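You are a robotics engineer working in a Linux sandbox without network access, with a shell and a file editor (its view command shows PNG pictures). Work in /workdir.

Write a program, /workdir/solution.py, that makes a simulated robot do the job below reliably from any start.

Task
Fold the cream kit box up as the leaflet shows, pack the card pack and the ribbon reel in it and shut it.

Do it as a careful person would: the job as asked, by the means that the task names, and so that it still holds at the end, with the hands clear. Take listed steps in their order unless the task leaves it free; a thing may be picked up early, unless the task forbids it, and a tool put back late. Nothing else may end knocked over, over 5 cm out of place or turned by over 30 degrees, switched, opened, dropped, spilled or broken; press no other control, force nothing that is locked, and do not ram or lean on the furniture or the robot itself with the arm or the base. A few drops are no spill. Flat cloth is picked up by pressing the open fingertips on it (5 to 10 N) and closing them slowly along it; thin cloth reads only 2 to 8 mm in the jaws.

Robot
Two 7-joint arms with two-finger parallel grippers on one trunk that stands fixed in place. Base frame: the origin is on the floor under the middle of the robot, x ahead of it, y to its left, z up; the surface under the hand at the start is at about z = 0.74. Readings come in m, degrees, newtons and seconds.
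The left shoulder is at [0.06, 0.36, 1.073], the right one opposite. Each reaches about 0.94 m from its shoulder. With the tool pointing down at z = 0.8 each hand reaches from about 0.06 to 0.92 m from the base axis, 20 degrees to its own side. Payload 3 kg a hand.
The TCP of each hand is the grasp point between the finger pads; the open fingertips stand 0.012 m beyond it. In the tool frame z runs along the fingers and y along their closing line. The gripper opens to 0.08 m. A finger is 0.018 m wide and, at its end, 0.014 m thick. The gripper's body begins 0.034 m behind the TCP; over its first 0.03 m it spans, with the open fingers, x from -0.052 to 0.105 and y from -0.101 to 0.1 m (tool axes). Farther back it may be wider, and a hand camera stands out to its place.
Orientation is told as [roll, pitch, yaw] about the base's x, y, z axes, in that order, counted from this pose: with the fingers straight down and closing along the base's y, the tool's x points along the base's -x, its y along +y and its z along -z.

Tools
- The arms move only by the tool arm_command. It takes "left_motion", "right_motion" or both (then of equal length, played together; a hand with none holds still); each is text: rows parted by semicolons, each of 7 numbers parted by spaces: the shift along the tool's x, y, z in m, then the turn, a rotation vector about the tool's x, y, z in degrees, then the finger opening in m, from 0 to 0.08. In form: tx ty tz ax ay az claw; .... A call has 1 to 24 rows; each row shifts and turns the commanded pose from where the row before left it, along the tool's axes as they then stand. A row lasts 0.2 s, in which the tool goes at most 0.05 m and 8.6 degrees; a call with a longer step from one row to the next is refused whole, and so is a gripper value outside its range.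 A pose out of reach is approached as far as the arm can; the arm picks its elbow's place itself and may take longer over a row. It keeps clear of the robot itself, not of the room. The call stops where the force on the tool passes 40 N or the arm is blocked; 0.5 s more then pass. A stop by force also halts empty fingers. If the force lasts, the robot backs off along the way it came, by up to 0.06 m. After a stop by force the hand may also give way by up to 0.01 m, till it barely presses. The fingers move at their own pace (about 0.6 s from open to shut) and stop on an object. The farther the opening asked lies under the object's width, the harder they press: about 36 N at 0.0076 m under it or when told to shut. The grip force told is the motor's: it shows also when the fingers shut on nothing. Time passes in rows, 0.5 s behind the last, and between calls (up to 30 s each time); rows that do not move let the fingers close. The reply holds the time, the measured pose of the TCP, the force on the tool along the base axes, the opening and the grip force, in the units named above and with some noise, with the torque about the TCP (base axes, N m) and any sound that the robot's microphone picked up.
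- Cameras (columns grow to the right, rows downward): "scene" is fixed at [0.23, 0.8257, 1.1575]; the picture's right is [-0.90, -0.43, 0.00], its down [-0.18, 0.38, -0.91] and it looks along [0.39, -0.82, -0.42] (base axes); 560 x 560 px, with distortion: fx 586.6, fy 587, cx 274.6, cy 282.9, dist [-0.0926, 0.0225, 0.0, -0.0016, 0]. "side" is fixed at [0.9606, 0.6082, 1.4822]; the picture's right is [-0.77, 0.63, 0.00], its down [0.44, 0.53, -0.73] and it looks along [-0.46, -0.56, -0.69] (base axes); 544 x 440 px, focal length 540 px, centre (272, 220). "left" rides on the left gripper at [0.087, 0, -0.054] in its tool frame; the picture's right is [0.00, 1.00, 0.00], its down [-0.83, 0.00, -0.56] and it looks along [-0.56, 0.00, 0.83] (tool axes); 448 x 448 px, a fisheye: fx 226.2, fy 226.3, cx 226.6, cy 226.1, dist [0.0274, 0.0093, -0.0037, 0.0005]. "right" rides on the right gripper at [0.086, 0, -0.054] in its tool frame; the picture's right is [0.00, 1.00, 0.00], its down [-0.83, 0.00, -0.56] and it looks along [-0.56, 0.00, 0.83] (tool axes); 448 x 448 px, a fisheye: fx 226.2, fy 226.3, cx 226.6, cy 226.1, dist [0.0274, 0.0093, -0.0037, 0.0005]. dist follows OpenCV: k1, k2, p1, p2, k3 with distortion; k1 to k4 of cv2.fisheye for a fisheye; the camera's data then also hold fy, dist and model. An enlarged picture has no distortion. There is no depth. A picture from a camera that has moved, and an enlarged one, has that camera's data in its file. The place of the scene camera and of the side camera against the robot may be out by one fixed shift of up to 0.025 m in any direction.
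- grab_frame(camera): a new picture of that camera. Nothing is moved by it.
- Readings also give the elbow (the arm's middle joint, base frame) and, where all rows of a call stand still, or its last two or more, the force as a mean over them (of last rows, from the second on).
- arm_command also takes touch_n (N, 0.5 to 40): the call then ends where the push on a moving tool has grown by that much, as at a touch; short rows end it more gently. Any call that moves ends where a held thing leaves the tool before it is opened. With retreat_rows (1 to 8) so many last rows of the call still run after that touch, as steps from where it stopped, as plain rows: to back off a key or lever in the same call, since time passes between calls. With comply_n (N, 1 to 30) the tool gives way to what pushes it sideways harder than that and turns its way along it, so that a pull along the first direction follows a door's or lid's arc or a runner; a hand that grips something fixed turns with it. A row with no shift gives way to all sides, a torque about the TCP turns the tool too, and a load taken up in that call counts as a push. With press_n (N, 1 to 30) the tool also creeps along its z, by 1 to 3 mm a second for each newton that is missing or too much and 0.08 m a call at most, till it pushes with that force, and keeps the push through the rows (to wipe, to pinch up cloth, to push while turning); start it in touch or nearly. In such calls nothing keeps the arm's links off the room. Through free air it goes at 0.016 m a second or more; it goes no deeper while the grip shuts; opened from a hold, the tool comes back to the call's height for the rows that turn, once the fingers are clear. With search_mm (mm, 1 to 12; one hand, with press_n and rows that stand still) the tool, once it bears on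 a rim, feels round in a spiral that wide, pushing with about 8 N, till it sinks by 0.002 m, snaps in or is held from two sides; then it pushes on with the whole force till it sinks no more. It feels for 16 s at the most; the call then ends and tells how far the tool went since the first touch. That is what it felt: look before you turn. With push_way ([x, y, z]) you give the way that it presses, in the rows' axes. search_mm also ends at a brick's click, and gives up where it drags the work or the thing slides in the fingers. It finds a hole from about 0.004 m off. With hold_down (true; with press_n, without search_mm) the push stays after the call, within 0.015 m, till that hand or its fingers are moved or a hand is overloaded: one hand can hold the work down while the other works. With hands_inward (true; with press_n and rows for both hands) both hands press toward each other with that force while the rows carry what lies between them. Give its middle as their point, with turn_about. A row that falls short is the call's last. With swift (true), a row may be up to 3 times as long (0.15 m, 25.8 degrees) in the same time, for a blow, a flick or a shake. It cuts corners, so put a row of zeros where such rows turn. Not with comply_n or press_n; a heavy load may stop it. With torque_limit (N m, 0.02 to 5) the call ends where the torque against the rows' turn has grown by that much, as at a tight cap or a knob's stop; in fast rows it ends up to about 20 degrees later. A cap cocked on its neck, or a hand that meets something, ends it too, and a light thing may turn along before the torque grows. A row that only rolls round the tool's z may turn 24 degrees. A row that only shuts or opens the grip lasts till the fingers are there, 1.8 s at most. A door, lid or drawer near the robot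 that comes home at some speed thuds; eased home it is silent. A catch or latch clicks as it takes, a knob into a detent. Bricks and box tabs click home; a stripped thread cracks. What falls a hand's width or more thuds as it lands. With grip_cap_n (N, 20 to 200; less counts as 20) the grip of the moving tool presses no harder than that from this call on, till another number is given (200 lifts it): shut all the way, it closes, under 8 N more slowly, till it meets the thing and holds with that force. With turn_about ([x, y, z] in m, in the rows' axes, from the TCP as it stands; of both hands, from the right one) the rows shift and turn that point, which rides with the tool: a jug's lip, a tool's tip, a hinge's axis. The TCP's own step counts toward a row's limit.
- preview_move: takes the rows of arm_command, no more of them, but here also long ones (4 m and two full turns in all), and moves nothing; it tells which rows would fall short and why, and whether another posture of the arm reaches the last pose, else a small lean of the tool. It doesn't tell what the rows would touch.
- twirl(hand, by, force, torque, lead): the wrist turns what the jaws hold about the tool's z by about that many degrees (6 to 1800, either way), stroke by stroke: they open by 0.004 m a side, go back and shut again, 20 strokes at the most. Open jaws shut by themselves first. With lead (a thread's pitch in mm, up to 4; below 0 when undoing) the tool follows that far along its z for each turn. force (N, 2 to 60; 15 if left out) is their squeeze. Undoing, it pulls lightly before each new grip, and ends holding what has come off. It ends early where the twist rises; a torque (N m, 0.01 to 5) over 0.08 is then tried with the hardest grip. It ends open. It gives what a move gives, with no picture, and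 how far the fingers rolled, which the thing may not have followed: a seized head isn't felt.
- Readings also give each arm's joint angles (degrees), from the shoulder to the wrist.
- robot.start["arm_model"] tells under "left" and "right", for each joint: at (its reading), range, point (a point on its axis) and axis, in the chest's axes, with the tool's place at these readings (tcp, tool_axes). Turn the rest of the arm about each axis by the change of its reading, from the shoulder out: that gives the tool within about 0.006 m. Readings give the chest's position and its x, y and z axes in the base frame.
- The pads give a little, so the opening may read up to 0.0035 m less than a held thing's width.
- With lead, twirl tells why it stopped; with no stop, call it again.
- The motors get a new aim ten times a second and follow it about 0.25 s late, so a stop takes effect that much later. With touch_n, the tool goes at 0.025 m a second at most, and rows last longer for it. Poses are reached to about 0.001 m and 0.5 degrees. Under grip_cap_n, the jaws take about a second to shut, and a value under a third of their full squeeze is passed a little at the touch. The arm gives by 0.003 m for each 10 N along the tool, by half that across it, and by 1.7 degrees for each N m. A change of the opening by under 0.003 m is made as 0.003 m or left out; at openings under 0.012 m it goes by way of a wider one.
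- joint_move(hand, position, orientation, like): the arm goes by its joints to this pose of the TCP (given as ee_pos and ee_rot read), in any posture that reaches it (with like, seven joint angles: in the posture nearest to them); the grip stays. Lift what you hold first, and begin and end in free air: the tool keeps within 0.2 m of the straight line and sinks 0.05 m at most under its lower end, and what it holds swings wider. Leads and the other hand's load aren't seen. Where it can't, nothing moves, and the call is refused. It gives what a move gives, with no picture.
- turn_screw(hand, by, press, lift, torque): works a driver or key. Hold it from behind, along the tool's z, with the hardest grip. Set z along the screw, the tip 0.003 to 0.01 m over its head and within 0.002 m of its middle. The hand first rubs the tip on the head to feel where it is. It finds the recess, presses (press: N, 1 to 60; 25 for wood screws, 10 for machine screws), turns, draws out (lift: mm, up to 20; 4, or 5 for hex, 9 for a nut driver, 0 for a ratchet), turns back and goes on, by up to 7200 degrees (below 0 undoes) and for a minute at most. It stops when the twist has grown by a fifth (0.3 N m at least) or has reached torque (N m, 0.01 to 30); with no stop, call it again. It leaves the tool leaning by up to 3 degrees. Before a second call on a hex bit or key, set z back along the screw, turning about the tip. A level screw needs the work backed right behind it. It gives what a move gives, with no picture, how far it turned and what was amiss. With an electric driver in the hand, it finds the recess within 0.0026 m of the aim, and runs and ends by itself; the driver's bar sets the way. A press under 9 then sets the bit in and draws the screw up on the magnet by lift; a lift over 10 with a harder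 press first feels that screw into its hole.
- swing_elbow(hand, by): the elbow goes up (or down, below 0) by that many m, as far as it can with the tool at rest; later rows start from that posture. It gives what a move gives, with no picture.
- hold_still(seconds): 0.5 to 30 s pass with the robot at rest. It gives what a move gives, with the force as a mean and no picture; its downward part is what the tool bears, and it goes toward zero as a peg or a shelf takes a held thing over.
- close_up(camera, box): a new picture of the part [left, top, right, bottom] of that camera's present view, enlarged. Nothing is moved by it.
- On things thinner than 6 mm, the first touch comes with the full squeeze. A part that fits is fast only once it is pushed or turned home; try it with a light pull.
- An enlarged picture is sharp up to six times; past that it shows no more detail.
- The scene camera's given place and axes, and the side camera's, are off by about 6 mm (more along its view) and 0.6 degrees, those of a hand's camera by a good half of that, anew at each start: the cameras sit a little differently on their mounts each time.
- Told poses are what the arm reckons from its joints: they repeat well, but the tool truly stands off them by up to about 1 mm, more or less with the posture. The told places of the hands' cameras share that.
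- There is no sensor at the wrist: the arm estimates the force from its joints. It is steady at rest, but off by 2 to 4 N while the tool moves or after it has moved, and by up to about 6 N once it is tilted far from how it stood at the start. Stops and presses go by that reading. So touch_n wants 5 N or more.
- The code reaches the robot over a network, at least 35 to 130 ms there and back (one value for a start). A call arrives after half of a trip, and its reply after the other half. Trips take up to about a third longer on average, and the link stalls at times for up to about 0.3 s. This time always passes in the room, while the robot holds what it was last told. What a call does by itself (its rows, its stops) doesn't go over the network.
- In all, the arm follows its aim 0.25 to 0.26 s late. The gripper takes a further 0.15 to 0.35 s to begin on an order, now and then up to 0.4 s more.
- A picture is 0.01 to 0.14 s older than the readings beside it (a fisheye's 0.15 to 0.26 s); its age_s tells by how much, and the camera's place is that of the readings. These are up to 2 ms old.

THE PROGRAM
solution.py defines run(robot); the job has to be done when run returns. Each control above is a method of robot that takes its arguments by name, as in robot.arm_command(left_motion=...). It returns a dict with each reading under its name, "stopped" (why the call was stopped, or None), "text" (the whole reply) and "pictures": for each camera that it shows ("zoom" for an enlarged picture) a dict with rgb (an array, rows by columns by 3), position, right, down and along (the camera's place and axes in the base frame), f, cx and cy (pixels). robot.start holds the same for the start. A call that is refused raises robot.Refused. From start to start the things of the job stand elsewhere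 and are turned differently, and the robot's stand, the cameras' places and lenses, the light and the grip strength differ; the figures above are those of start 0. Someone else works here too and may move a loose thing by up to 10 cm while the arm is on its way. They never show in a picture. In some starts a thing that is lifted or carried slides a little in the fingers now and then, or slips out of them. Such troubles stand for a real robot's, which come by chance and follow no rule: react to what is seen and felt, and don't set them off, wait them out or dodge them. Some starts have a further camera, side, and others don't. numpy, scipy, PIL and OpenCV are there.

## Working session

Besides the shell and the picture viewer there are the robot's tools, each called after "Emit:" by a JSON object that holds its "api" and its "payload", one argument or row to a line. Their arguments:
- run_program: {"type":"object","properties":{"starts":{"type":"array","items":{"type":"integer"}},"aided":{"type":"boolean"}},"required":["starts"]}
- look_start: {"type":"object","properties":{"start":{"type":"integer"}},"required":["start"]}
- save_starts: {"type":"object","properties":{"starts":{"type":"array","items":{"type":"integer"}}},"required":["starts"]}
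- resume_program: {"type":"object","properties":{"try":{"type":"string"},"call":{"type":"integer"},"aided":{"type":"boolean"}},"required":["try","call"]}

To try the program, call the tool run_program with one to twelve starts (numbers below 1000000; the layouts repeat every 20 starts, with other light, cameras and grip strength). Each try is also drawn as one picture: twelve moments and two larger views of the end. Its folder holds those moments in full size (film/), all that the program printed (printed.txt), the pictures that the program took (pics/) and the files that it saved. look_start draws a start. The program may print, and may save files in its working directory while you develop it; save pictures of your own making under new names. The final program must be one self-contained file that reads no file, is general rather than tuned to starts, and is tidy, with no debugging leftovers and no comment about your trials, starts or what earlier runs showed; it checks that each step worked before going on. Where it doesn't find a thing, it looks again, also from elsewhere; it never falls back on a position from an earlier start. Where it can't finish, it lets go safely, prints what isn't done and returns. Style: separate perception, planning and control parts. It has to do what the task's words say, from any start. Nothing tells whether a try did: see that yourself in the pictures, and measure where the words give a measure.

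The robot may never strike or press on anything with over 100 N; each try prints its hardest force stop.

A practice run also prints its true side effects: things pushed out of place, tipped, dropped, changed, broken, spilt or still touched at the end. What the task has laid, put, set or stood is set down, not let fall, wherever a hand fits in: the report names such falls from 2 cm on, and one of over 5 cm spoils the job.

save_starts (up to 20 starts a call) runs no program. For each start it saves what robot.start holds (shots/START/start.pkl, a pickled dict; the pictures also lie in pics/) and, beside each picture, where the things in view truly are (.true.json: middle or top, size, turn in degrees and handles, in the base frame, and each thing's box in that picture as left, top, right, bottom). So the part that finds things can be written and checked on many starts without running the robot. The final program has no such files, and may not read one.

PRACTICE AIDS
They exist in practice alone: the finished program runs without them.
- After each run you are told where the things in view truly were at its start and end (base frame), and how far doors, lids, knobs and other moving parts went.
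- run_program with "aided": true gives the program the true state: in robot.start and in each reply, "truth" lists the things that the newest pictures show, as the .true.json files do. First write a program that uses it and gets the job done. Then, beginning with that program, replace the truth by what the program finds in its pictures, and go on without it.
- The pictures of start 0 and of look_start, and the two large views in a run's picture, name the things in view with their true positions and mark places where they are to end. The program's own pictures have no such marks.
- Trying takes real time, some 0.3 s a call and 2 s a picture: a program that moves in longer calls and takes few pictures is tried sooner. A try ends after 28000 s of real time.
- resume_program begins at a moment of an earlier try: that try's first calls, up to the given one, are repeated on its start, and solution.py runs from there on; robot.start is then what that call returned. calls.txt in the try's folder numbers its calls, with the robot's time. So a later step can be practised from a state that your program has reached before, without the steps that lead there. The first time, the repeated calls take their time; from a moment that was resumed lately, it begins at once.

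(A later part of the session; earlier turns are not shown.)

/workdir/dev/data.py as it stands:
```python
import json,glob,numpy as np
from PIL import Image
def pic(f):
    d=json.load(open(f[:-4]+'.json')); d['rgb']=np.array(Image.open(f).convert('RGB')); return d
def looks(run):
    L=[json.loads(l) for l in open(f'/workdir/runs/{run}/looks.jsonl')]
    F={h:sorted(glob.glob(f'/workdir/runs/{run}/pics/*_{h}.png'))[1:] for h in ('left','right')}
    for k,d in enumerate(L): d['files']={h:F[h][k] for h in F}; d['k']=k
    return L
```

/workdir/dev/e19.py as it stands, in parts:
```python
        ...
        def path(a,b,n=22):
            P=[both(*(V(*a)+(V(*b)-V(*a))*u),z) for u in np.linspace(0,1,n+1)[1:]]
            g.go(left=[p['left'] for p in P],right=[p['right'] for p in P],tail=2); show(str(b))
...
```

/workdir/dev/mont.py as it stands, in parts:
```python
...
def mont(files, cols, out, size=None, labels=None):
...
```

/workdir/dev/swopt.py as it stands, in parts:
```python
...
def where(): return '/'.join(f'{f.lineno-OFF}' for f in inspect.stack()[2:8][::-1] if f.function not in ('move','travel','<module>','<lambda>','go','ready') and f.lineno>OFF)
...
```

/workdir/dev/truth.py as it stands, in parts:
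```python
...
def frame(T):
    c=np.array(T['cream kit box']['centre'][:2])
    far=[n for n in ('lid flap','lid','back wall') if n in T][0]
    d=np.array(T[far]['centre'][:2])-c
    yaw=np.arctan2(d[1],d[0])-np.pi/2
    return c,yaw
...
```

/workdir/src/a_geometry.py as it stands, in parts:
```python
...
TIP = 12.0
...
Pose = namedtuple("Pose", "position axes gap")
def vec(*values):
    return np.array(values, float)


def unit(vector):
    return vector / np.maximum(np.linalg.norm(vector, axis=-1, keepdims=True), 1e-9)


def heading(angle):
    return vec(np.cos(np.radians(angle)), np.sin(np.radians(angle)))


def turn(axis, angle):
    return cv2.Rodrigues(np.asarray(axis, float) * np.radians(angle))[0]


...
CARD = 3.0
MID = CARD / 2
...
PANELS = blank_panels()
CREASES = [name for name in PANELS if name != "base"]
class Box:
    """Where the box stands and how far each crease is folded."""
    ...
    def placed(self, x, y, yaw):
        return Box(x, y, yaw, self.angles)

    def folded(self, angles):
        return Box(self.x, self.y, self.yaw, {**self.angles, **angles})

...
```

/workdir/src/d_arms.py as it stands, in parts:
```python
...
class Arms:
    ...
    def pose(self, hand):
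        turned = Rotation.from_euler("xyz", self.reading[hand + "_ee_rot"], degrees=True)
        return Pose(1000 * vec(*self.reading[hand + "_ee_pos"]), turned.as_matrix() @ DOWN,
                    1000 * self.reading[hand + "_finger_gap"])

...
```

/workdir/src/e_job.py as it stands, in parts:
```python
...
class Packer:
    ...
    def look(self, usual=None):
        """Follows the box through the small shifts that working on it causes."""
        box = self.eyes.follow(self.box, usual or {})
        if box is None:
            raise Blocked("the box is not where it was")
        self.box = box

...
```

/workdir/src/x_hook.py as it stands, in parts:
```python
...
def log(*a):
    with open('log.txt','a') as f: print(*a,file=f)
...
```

View /tmp/m.png

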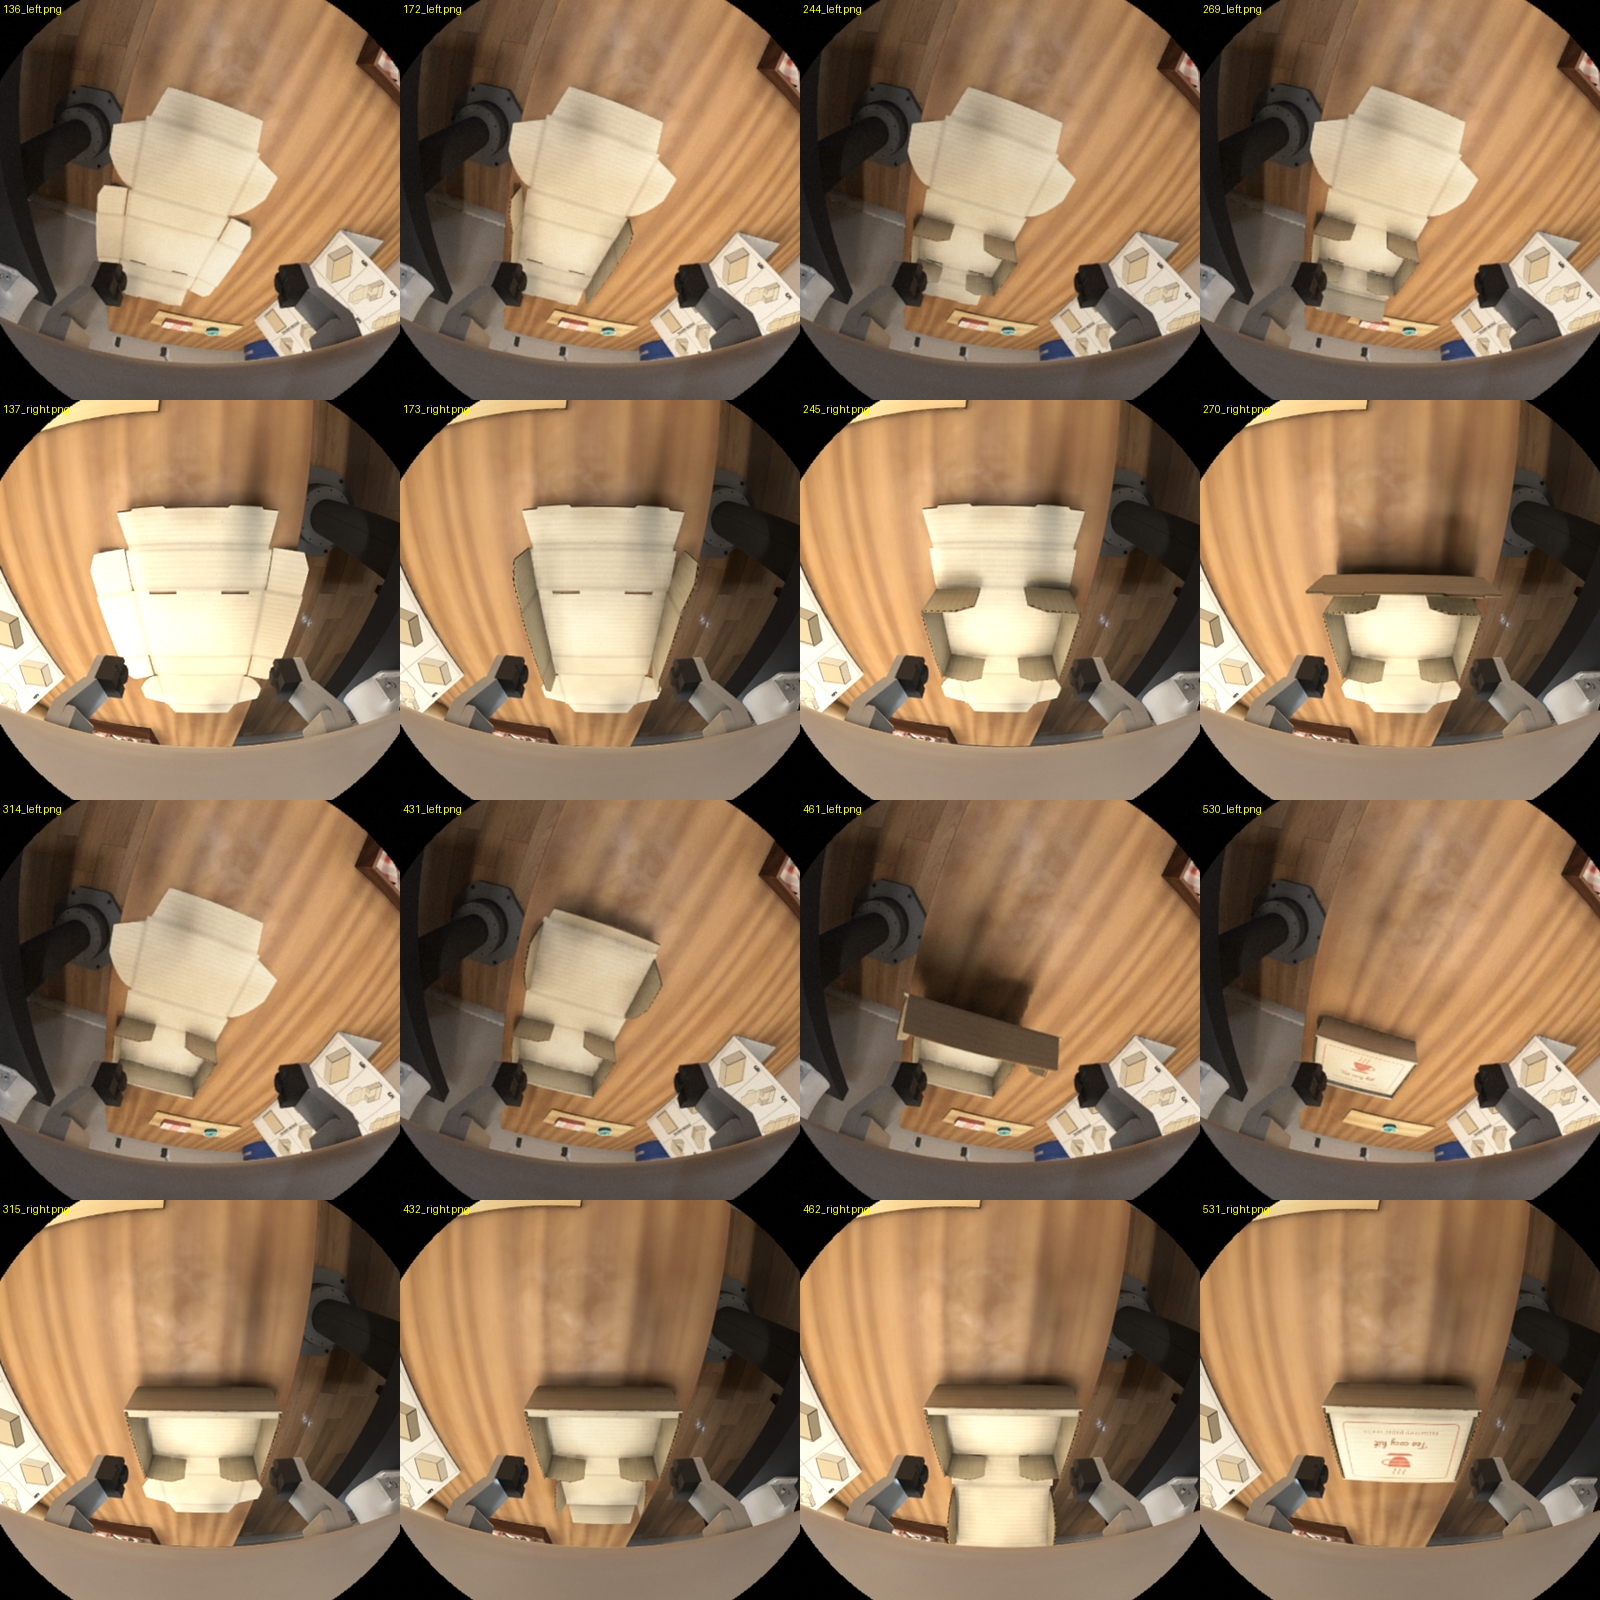

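```bash
cd /workdir && cat > src/b_perception.py <<'E'

# ======================================================================================
# Perception: the hand cameras' pictures
# ======================================================================================

FIELD_OF_VIEW = np.radians(60)


def hand_blocks(pose):
    """Boxes (low and high corner, tool frame) that enclose a gripper and its wrist."""
    half = pose.gap / 2
    fingers = [((-12, side * (half + 10) - 12, -40), (12, side * (half + 10) + 12, TIP + 2)) for side in (-1, 1)]
    roots = [((-14, side * (half + 18) - 21, -40), (14, side * (half + 18) + 21, -6)) for side in (-1, 1)]
    return np.array(fingers + roots + [((-56, -105, -104), (25, 105, -32))], float)


def crosses(origin, points, low, high):
    """Whether the line from origin to each point passes through an axis-aligned box."""
    way = points - origin
    way[np.abs(way) < 1e-9] = 1e-9
    first, second = (low - origin) / way, (high - origin) / way
    enter, leave = np.minimum(first, second).max(axis=-1), np.maximum(first, second).min(axis=-1)
    return np.maximum(enter, 0) < np.minimum(leave, 1)


class View:
    """One picture of a hand camera, with both hands' poses when it was taken."""

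    def __init__(self, hand, picture, poses):
        self.hand, self.poses = hand, poses
        self.told_position = 1000 * vec(*picture["position"])
        self.told_axes = Rotation.from_matrix(np.array([picture[key] for key in ("right", "down", "along")]).T).as_matrix()
        self.focal, self.centre = vec(picture["f"], picture["fy"]), vec(picture["cx"], picture["cy"])
        self.distortion = picture["dist"]
        self.rgb = cv2.GaussianBlur(np.asarray(picture["rgb"], np.float32), (0, 0), 0.7)
        self.log = np.log(self.rgb + 8)
        self.mount(np.zeros(6))

    def mount(self, error):
        """Corrects the camera's told place by a shift and a turn along its own axes."""
        self.position = self.told_position + self.told_axes @ error[:3]
        self.axes = self.told_axes @ turn(error[3:], 1)

    def project(self, points):
        local = (points - self.position) @ self.axes
        aside = np.maximum(np.hypot(local[..., 0], local[..., 1]), 1e-9)
        angle = np.minimum(np.arctan2(aside, local[..., 2]), 1.4)
        bent = angle * (1 + sum(k * angle ** (2 * power + 2) for power, k in enumerate(self.distortion)))
        return self.centre + self.focal * local[..., :2] * (bent / aside)[..., None]

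    def read(self, image, pixels):
        flat = pixels.reshape(-1, 2).astype(np.float32)
        rows = np.pad(flat, ((0, -len(flat) % 256 or 256 * (not len(flat))), (0, 0))).reshape(-1, 256, 2)
        values = cv2.remap(image, rows, None, cv2.INTER_LINEAR, borderMode=cv2.BORDER_REPLICATE)
        return values.reshape(-1, *image.shape[2:])[:len(flat)].reshape(*pixels.shape[:-1], *image.shape[2:])
E
cat > dev/pv.py <<'E'
import sys; sys.path.insert(0,'/workdir/dev')
for f in ('a_geometry','b_perception','c_planning'): exec(compile(open(f'/workdir/src/{f}.py').read(),f,'exec'))
from data import *; from mont import mont
np.set_printoptions(precision=2,suppress=True,linewidth=200)
def views_of(d):
    poses={h:Pose(np.array(v[0]),np.array(v[1]),v[2]) for h,v in d['hands'].items()}
    return [View(h,pic(d['files'][h]),poses) for h in HANDS]
def true_box(d): return Box(*d['box'],d['angles'])
E
python3 - <<'E'
exec(open('/workdir/dev/pv.py').read())
L=looks('062_start11')
ims=[]
for k,h,c in ((17,1,(130,200)),(17,1,(270,200)),(21,1,(130,170)),(30,0,(130,100)),(32,1,(130,190)),(38,1,(130,180))):
    v=views_of(L[k])[h]; im=pic(L[k]['files'][v.hand])['rgb'][c[1]:c[1]+110,c[0]:c[0]+110]
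    ims.append(cv2.resize(im,None,fx=4,fy=4,interpolation=cv2.INTER_CUBIC))
mont(ims,3,'/tmp/m.png')
E
```

```text
(no output)
```

View /tmp/m.png

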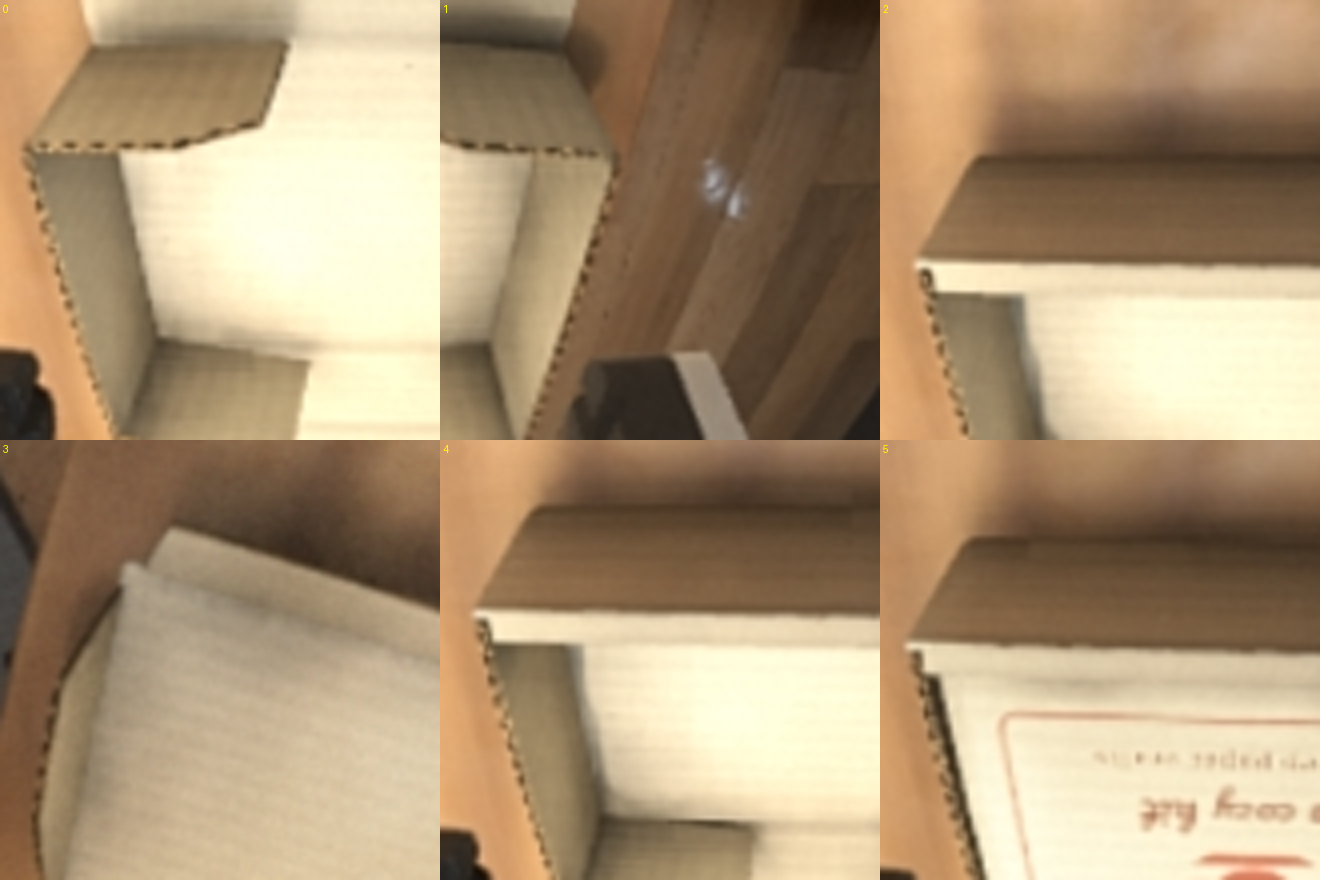

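```bash
cd /workdir && cat > src/b_perception.py <<'E'

# ======================================================================================
# Perception: the hand cameras' pictures
# ======================================================================================

FIELD_OF_VIEW = 60.0


def hand_blocks(gap):
    """Low and high corners of blocks that enclose a gripper, in its tool frame."""
    fingers = [((-half_x, side * (gap / 2 + out) - half_y, -40), (half_x, side * (gap / 2 + out) + half_y, end))
               for side in (-1, 1) for half_x, out, half_y, end in ((12, 8, 11, 14), (14, 17, 20, -8))]
    return np.array(fingers + [((-56, -105, -250), (25, 105, -31))], float)


def crosses(origin, points, low, high):
    """Whether the line from origin to each point passes through an axis-aligned block."""
    way = points - origin + 1e-9
    first, second = (low - origin) / way, (high - origin) / way
    enter, leave = np.minimum(first, second).max(axis=-1), np.maximum(first, second).min(axis=-1)
    return np.maximum(enter, 0) < np.minimum(leave, 1)


def sample(image, pixels):
    """The image's values at pixel positions of any shape."""
    flat = pixels.reshape(-1, 2).astype(np.float32)
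    rows = np.pad(flat, ((0, 256 - len(flat) % 256), (0, 0))).reshape(-1, 256, 2)
    values = cv2.remap(image, rows, None, cv2.INTER_LINEAR, borderMode=cv2.BORDER_REPLICATE)
    return values.reshape(-1, *image.shape[2:])[:len(flat)].reshape(pixels.shape[:-1] + image.shape[2:])


class View:
    """One picture of a hand camera, with both hands' poses when it was taken."""

    def __init__(self, hand, picture, poses, error):
        self.hand, self.poses = hand, poses
        self.told_position = 1000 * vec(*picture["position"])
        self.told_axes = np.array([picture[key] for key in ("right", "down", "along")], float).T
        self.focal, self.centre = vec(picture["f"], picture["fy"]), vec(picture["cx"], picture["cy"])
        self.distortion = picture["dist"]
        self.rgb = cv2.GaussianBlur(np.asarray(picture["rgb"], np.float32), (0, 0), 0.6)
        self.blue = np.ascontiguousarray(self.rgb[..., 2])
        self.mount(error)

    def mount(self, error):
        """Corrects the camera's told place by a shift and a turn along its own axes."""
        self.position = self.told_position + self.told_axes @ error[:3]
        self.axes = self.told_axes @ turn(error[3:], 1)

    def project(self, points):
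        local = (points - self.position) @ self.axes
        aside = np.maximum(np.hypot(local[..., 0], local[..., 1]), 1e-9)
        angle = np.minimum(np.arctan2(aside, local[..., 2]), 1.4)
        bent = angle * (1 + sum(k * angle ** (2 * power + 2) for power, k in enumerate(self.distortion)))
        return self.centre + self.focal * local[..., :2] * (bent / aside)[..., None]

    def sees(self, points):
        """Whether points lie within the picture and clear of both hands."""
        pixels = self.project(points)
        seen = unit(points - self.position) @ self.axes[:, 2] > heading(FIELD_OF_VIEW)[0]
        seen &= np.all((pixels > 6) & (pixels < vec(*self.blue.shape[::-1]) - 7), axis=-1)
        for position, axes, gap in self.poses.values():
            origin, local = (self.position - position) @ axes, (points - position) @ axes
            for low, high in hand_blocks(gap):
                seen &= ~crosses(origin, local, low, high)
        return seen


# ======================================================================================
# Perception: fitting the box's edges to the pictures
# ======================================================================================

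NAMES = list(PANELS)
LABEL_CORNER = vec(-150, -190)

# Relative brightness, in blue, of what meets at an edge.
CUT_TONE, TABLE_TONE = -0.15, 0.25


def panel_labels():
    """The flat blank as a map of panel numbers, 1 mm a cell; -1 beside it."""
    labels = np.full((490, 300), -1, np.int32)
    for number, panel in enumerate(PANELS.values()):
        cv2.fillPoly(labels, [np.int32((panel.outline - LABEL_CORNER) * 8)], number, shift=3)
    return labels


LABELS = panel_labels()


def panel_at(points):
    cells = np.clip(np.round(points - LABEL_CORNER), 0, vec(*LABELS.shape[::-1]) - 1).astype(int)
    return LABELS[cells[..., 1], cells[..., 0]]


def border_samples(spacing=7.0):
    """Points on the panels' borders: place, outward way, panel, and the panel joined there or -1."""
    rows = []
    for number, panel in enumerate(PANELS.values()):
        for first, last in zip(panel.outline, np.roll(panel.outline, -1, axis=0)):
            count, outward = int(np.linalg.norm(last - first) / spacing), unit(last - first)[::-1] * (1, -1)
            for point in first + np.outer((np.arange(count) + 0.5) / count, last - first):
                way = outward if panel_at(point - 2 * outward) == number else -outward
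                other = panel_at(point + 2 * way)
                joined = other >= 0 and PANELS[NAMES[max(number, other)]].parent == NAMES[min(number, other)]
                rows.append(((*point, MID), (*way, 0), number, other if joined else -1))
    return [np.array(column) for column in zip(*rows)]


BORDER, OUTWARD, OWNER, JOINED = border_samples()


def stacked_frames(box):
    axes, shifts = zip(*box.frames().values())
    return np.array(axes), np.array(shifts)


def carried(axes, vectors):
    return np.einsum("nij,nj->ni", axes, vectors)


def first_hits(axes, shifts, origin, points):
    """The first panel on the ray from origin through each point (-1: none), and how far off it is."""
    starts = np.einsum("pji,pj->pi", axes, origin - shifts)[:, None]
    ways = unit(points - origin) @ axes + 1e-9
    distance = (np.where(starts[..., 2] > MID, CARD, 0) - starts[..., 2]) / ways[..., 2]
    within = panel_at(starts[..., :2] + distance[..., None] * ways[..., :2]) == np.arange(len(axes))[:, None]
    distance = np.where(within & (distance > 0), distance, np.inf)
    return np.where(np.isfinite(distance.min(axis=0)), distance.argmin(axis=0), -1), distance.min(axis=0)


class Edges:
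    """The stretches of panel borders that a view should show, and how each should look.

    Across a border lie the panel's face, its dark cut edge if that is in sight, and the
    background. Faces are bright where they look up and dim where they stand.
    """

    def __init__(self, view, box):
        axes, shifts = stacked_frames(box)
        facing = np.sign(np.einsum("pj,pj->p", axes[:, :, 2], view.position - shifts) - MID + 1e-9)
        tones = np.r_[np.interp(facing * axes[:, 2, 2], (0.1, 0.75), (0.1, 1.0)), TABLE_TONE]
        folds = np.clip([0, *box.angles.values()], 0, 100)[np.maximum(OWNER, JOINED)] * (JOINED >= 0)
        flat = BORDER + MID * facing[OWNER, None] * (Z - np.tan(np.radians(folds / 2))[:, None] * OUTWARD)

        points = carried(axes[OWNER], flat) + shifts[OWNER]
        across = facing[OWNER, None] * unit(np.cross(points - view.position,
                                                     carried(axes[OWNER], np.cross(Z, OUTWARD))))
        cut = np.maximum(-CARD * facing[OWNER] * (axes[OWNER, :, 2] * across).sum(axis=1), 0) * (JOINED < 0)
        pixels = view.project(points)
        normals = view.project(points + across) - pixels
        scale = np.maximum(np.linalg.norm(normals, axis=1), 1e-3)

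        clear, heights = view.sees(points), []
        for offset in (-2 / scale, cut + 2 / scale):
            hit, distance = first_hits(axes, shifts, view.position, points + offset[:, None] * across)
            clear &= (hit == OWNER) | (hit == JOINED) | (distance > np.linalg.norm(points - view.position, axis=1))
            heights.append(tones[hit] - CUT_TONE)
        fall, rise = heights
        contrast = np.sqrt(np.abs(fall ** 2 + rise ** 2 - 2 * fall * rise * np.exp(-(cut * scale / 2.4) ** 2)))
        use = clear & (contrast > 0.33)

        self.view, self.owner, self.flat = view, OWNER[use], flat[use]
        self.pixels, self.normals, self.cut = pixels[use], unit(normals[use]), (cut * scale)[use]
        self.fall, self.rise = fall[use] / contrast[use], rise[use] / contrast[use]
        self.offsets = self.strengths = None

    def match(self, reach):
        """Finds each edge within reach pixels along its normal, and its strength from 0 to 1."""
        steps = np.arange(-reach - 1.0, reach + 1.1, 0.5)
        sideways = np.arange(-3, 3.1, 1.5)[:, None, None, None] * (self.normals[:, None, ::-1] * (1, -1))

        def profile(start):
            line = self.pixels[:, None] + (start[:, None] + steps)[..., None] * self.normals[:, None]
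            return sample(self.view.blue, line + sideways).mean(axis=0)

        near, far = profile(0 * self.cut), profile(self.cut)
        response = (self.rise[:, None] * (far[:, 3:] - far[:, :-3]) - self.fall[:, None] * (near[:, 3:] - near[:, :-3]))
        response /= (near + far).mean(axis=1, keepdims=True) / 2 + 12
        steps = steps[3:] - 0.75
        inner = response[:, 1:-1]
        peaks = np.where((inner >= response[:, :-2]) & (inner >= response[:, 2:]), inner, 0)
        rows, best = np.arange(len(peaks)), np.argmax(peaks * (1 - 0.5 * (steps[1:-1] / reach) ** 2), axis=1)
        before, peak, after = (response[rows, best + k] for k in range(3))
        self.offsets = steps[best + 1] + np.clip(0.25 * (after - before) / (2 * peak - before - after + 1e-6), -1, 1)
        self.strengths = np.clip((peaks[rows, best] - 0.04) / 0.1, 0, 1)
        return self

    def misses(self, axes, shifts):
        """How far, in pixels, the box with these frames lies off the edges that were found."""
        pixels = self.view.project(carried(axes[self.owner], self.flat) + shifts[self.owner])
        return self.strengths * (((pixels - self.pixels) * self.normals).sum(axis=1) - self.offsets)


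def support(views, box):
    """For each expected stretch of edge, from 0 to 1, how well the pictures bear it out."""
    found = [Edges(view, box).match(2.5) for view in views]
    return np.concatenate([edges.strengths * np.exp(-(edges.offsets / 2.2) ** 2) for edges in found])


def merit(views, box):
    return (support(views, box) - 0.3).sum()


def softened(misses, scale):
    """Residuals whose squares grow only slowly beyond scale."""
    return np.sign(misses) * scale * np.sqrt(np.log1p((misses / scale) ** 2))


def refine(views, box, reaches, freedom=0.0):
    """Fits the box's place, and with freedom (degrees) its creases, to the edges found near it."""
    def varied(change):
        return Box(*(start.place + change[:3]), {name: start.angles[name] + bend for name, bend in
                                                 zip(CREASES, np.r_[change[3:], np.zeros(len(CREASES))])})

    def residuals(change):
        frames = stacked_frames(varied(change))
        return np.r_[softened(np.concatenate([edges.misses(*frames) for edges in found]), reach / 4), change / spread]

    start, spread = box, np.r_[3, 3, 1, np.full(len(CREASES) * (freedom > 0), freedom)]
    change = np.zeros(len(spread))
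    for reach in reaches:
        found = [Edges(view, box).match(reach) for view in views]
        change = least_squares(residuals, change, x_scale=spread, max_nfev=8).x
        box = varied(change)
    return box


def scan_crease(views, box, name):
    """The box with this crease at the angle that the pictures bear out best."""
    angles = np.r_[box.angles[name], np.arange(-16, 121, 4)]
    return max((box.folded({name: angle}) for angle in angles), key=lambda trial: merit(views, trial))


def fit_mounts(views, box):
    """Each hand camera's error of mounting, and the flat blank's place, from several views of it."""
    def apply(values):
        errors = dict(zip(HANDS, values[3:].reshape(2, 6)))
        for view in views:
            view.mount(errors[view.hand])
        return errors, box.placed(*(box.place + values[:3]))

    def residuals(values):
        frames = stacked_frames(apply(values)[1])
        return np.r_[softened(np.concatenate([edges.misses(*frames) for edges in found]), reach / 4),
                     3 * values / spread]

    spread = np.r_[50, 50, 20, np.tile((2.5, 2.5, 2.5, 0.3, 0.3, 0.3), 2)]
    values = np.zeros(len(spread))
    for reach in (14, 8, 4, 3):
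        found = [Edges(view, apply(values)[1]).match(reach) for view in views]
        values = least_squares(residuals, values, x_scale=spread, max_nfev=10).x
    return apply(values)
E
cat > dev/pv.py <<'E'
import sys,time; sys.path.insert(0,'/workdir/dev')
for f in ('a_geometry','b_perception','c_planning'): exec(compile(open(f'/workdir/src/{f}.py').read(),f,'exec'))
from data import *; from mont import mont
np.set_printoptions(precision=2,suppress=True,linewidth=200)
SHORT={n:''.join(w[0] for w in n.split()) for n in CREASES}; SHORT.update({'front wall':'FW','wall top':'WT','inner wall':'IW','back wall':'BW','lid':'L','flap':'F'})
def views_of(d,err=None):
    poses={h:Pose(np.array(v[0]),np.array(v[1]),v[2]) for h,v in d['hands'].items()}
    return [View(h,pic(d['files'][h]),poses,err[h] if err else np.zeros(6)) for h in HANDS]
def true_box(d): return Box(*d['box'],d['angles'])
def calib(L):
    V=sum([views_of(d) for d in L if d['tag'] in ('survey','calib')],[]); t=true_box(L[0])
    err,b=fit_mounts(V,t.placed(t.x+3,t.y-3,t.yaw+1)); return err,b,V
def overlay(v,box,z=2,reach=2.5):
    im=cv2.resize(np.clip(v.rgb,0,255).astype(np.uint8),None,fx=z,fy=z,interpolation=cv2.INTER_CUBIC); e=Edges(v,box).match(reach)
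    s=e.strengths*np.exp(-(e.offsets/2.2)**2)
    for p,q in zip(e.pixels,s): cv2.circle(im,tuple(int(a) for a in ((p+.5)*z-.5)*8),10,(0,160,0) if q>.5 else (0,0,255) if q>.2 else (255,0,0),-1,cv2.LINE_AA,3)
    return im
E
python3 - <<'E'
exec(open('/workdir/dev/pv.py').read())
print(len(BORDER))
for run in ('062_start11','062_start15','062_start7','058_start2'):
    L=looks(run); t0=time.time(); err,b,V=calib(L)
    print(run,b.place-true_box(L[0]).place,err['left'],err['right'],f'{time.time()-t0:.1f}s',[f'{len(s)}:{s.mean():.2f}' for s in [support([v],b) for v in V]])
L=looks('062_start11'); err,b,V=calib(L)
ims=[overlay(v,b,1.5) for v in V]
mont(ims,3,'/tmp/m.png',520)
E
```

```text
724
062_start11 [ 0.54 -0.23 -0.22] [ 1.59 -1.3   5.47 -0.01 -0.09 -0.14] [ 1.46  0.92 -1.12  0.13 -0.13 -0.17] 0.4s ['79:0.94', '57:0.95', '183:0.97', '171:0.97', '88:0.97', '98:0.99']
062_start15 [ 0.66 -0.01  0.06] [ 2.08 -3.54  0.29  0.09  0.03 -0.27] [ 1.33  1.81 -1.88 -0.02 -0.11 -0.14] 0.4s ['192:0.98', '117:0.99', '188:0.99', '170:0.98', '160:0.98', '162:0.98']
062_start7 [-1.59 -0.26  0.06] [-1.25 -0.08 -0.94  0.13 -0.06  0.16] [ 0.54 -1.39  0.31  0.01  0.12 -0.37] 0.5s ['108:0.97', '83:0.91', '174:0.96', '174:0.93', '146:0.95', '145:0.88']
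058_start2 [-0.51  0.57 -0.42] [-0.18 -2.15 -5.92  0.02  0.01  0.22] [ 0.59 -1.76  1.65  0.17  0.08  0.19] 0.4s ['172:0.98', '107:0.97', '176:0.97', '178:0.96', '153:0.98', '149:0.99']
```

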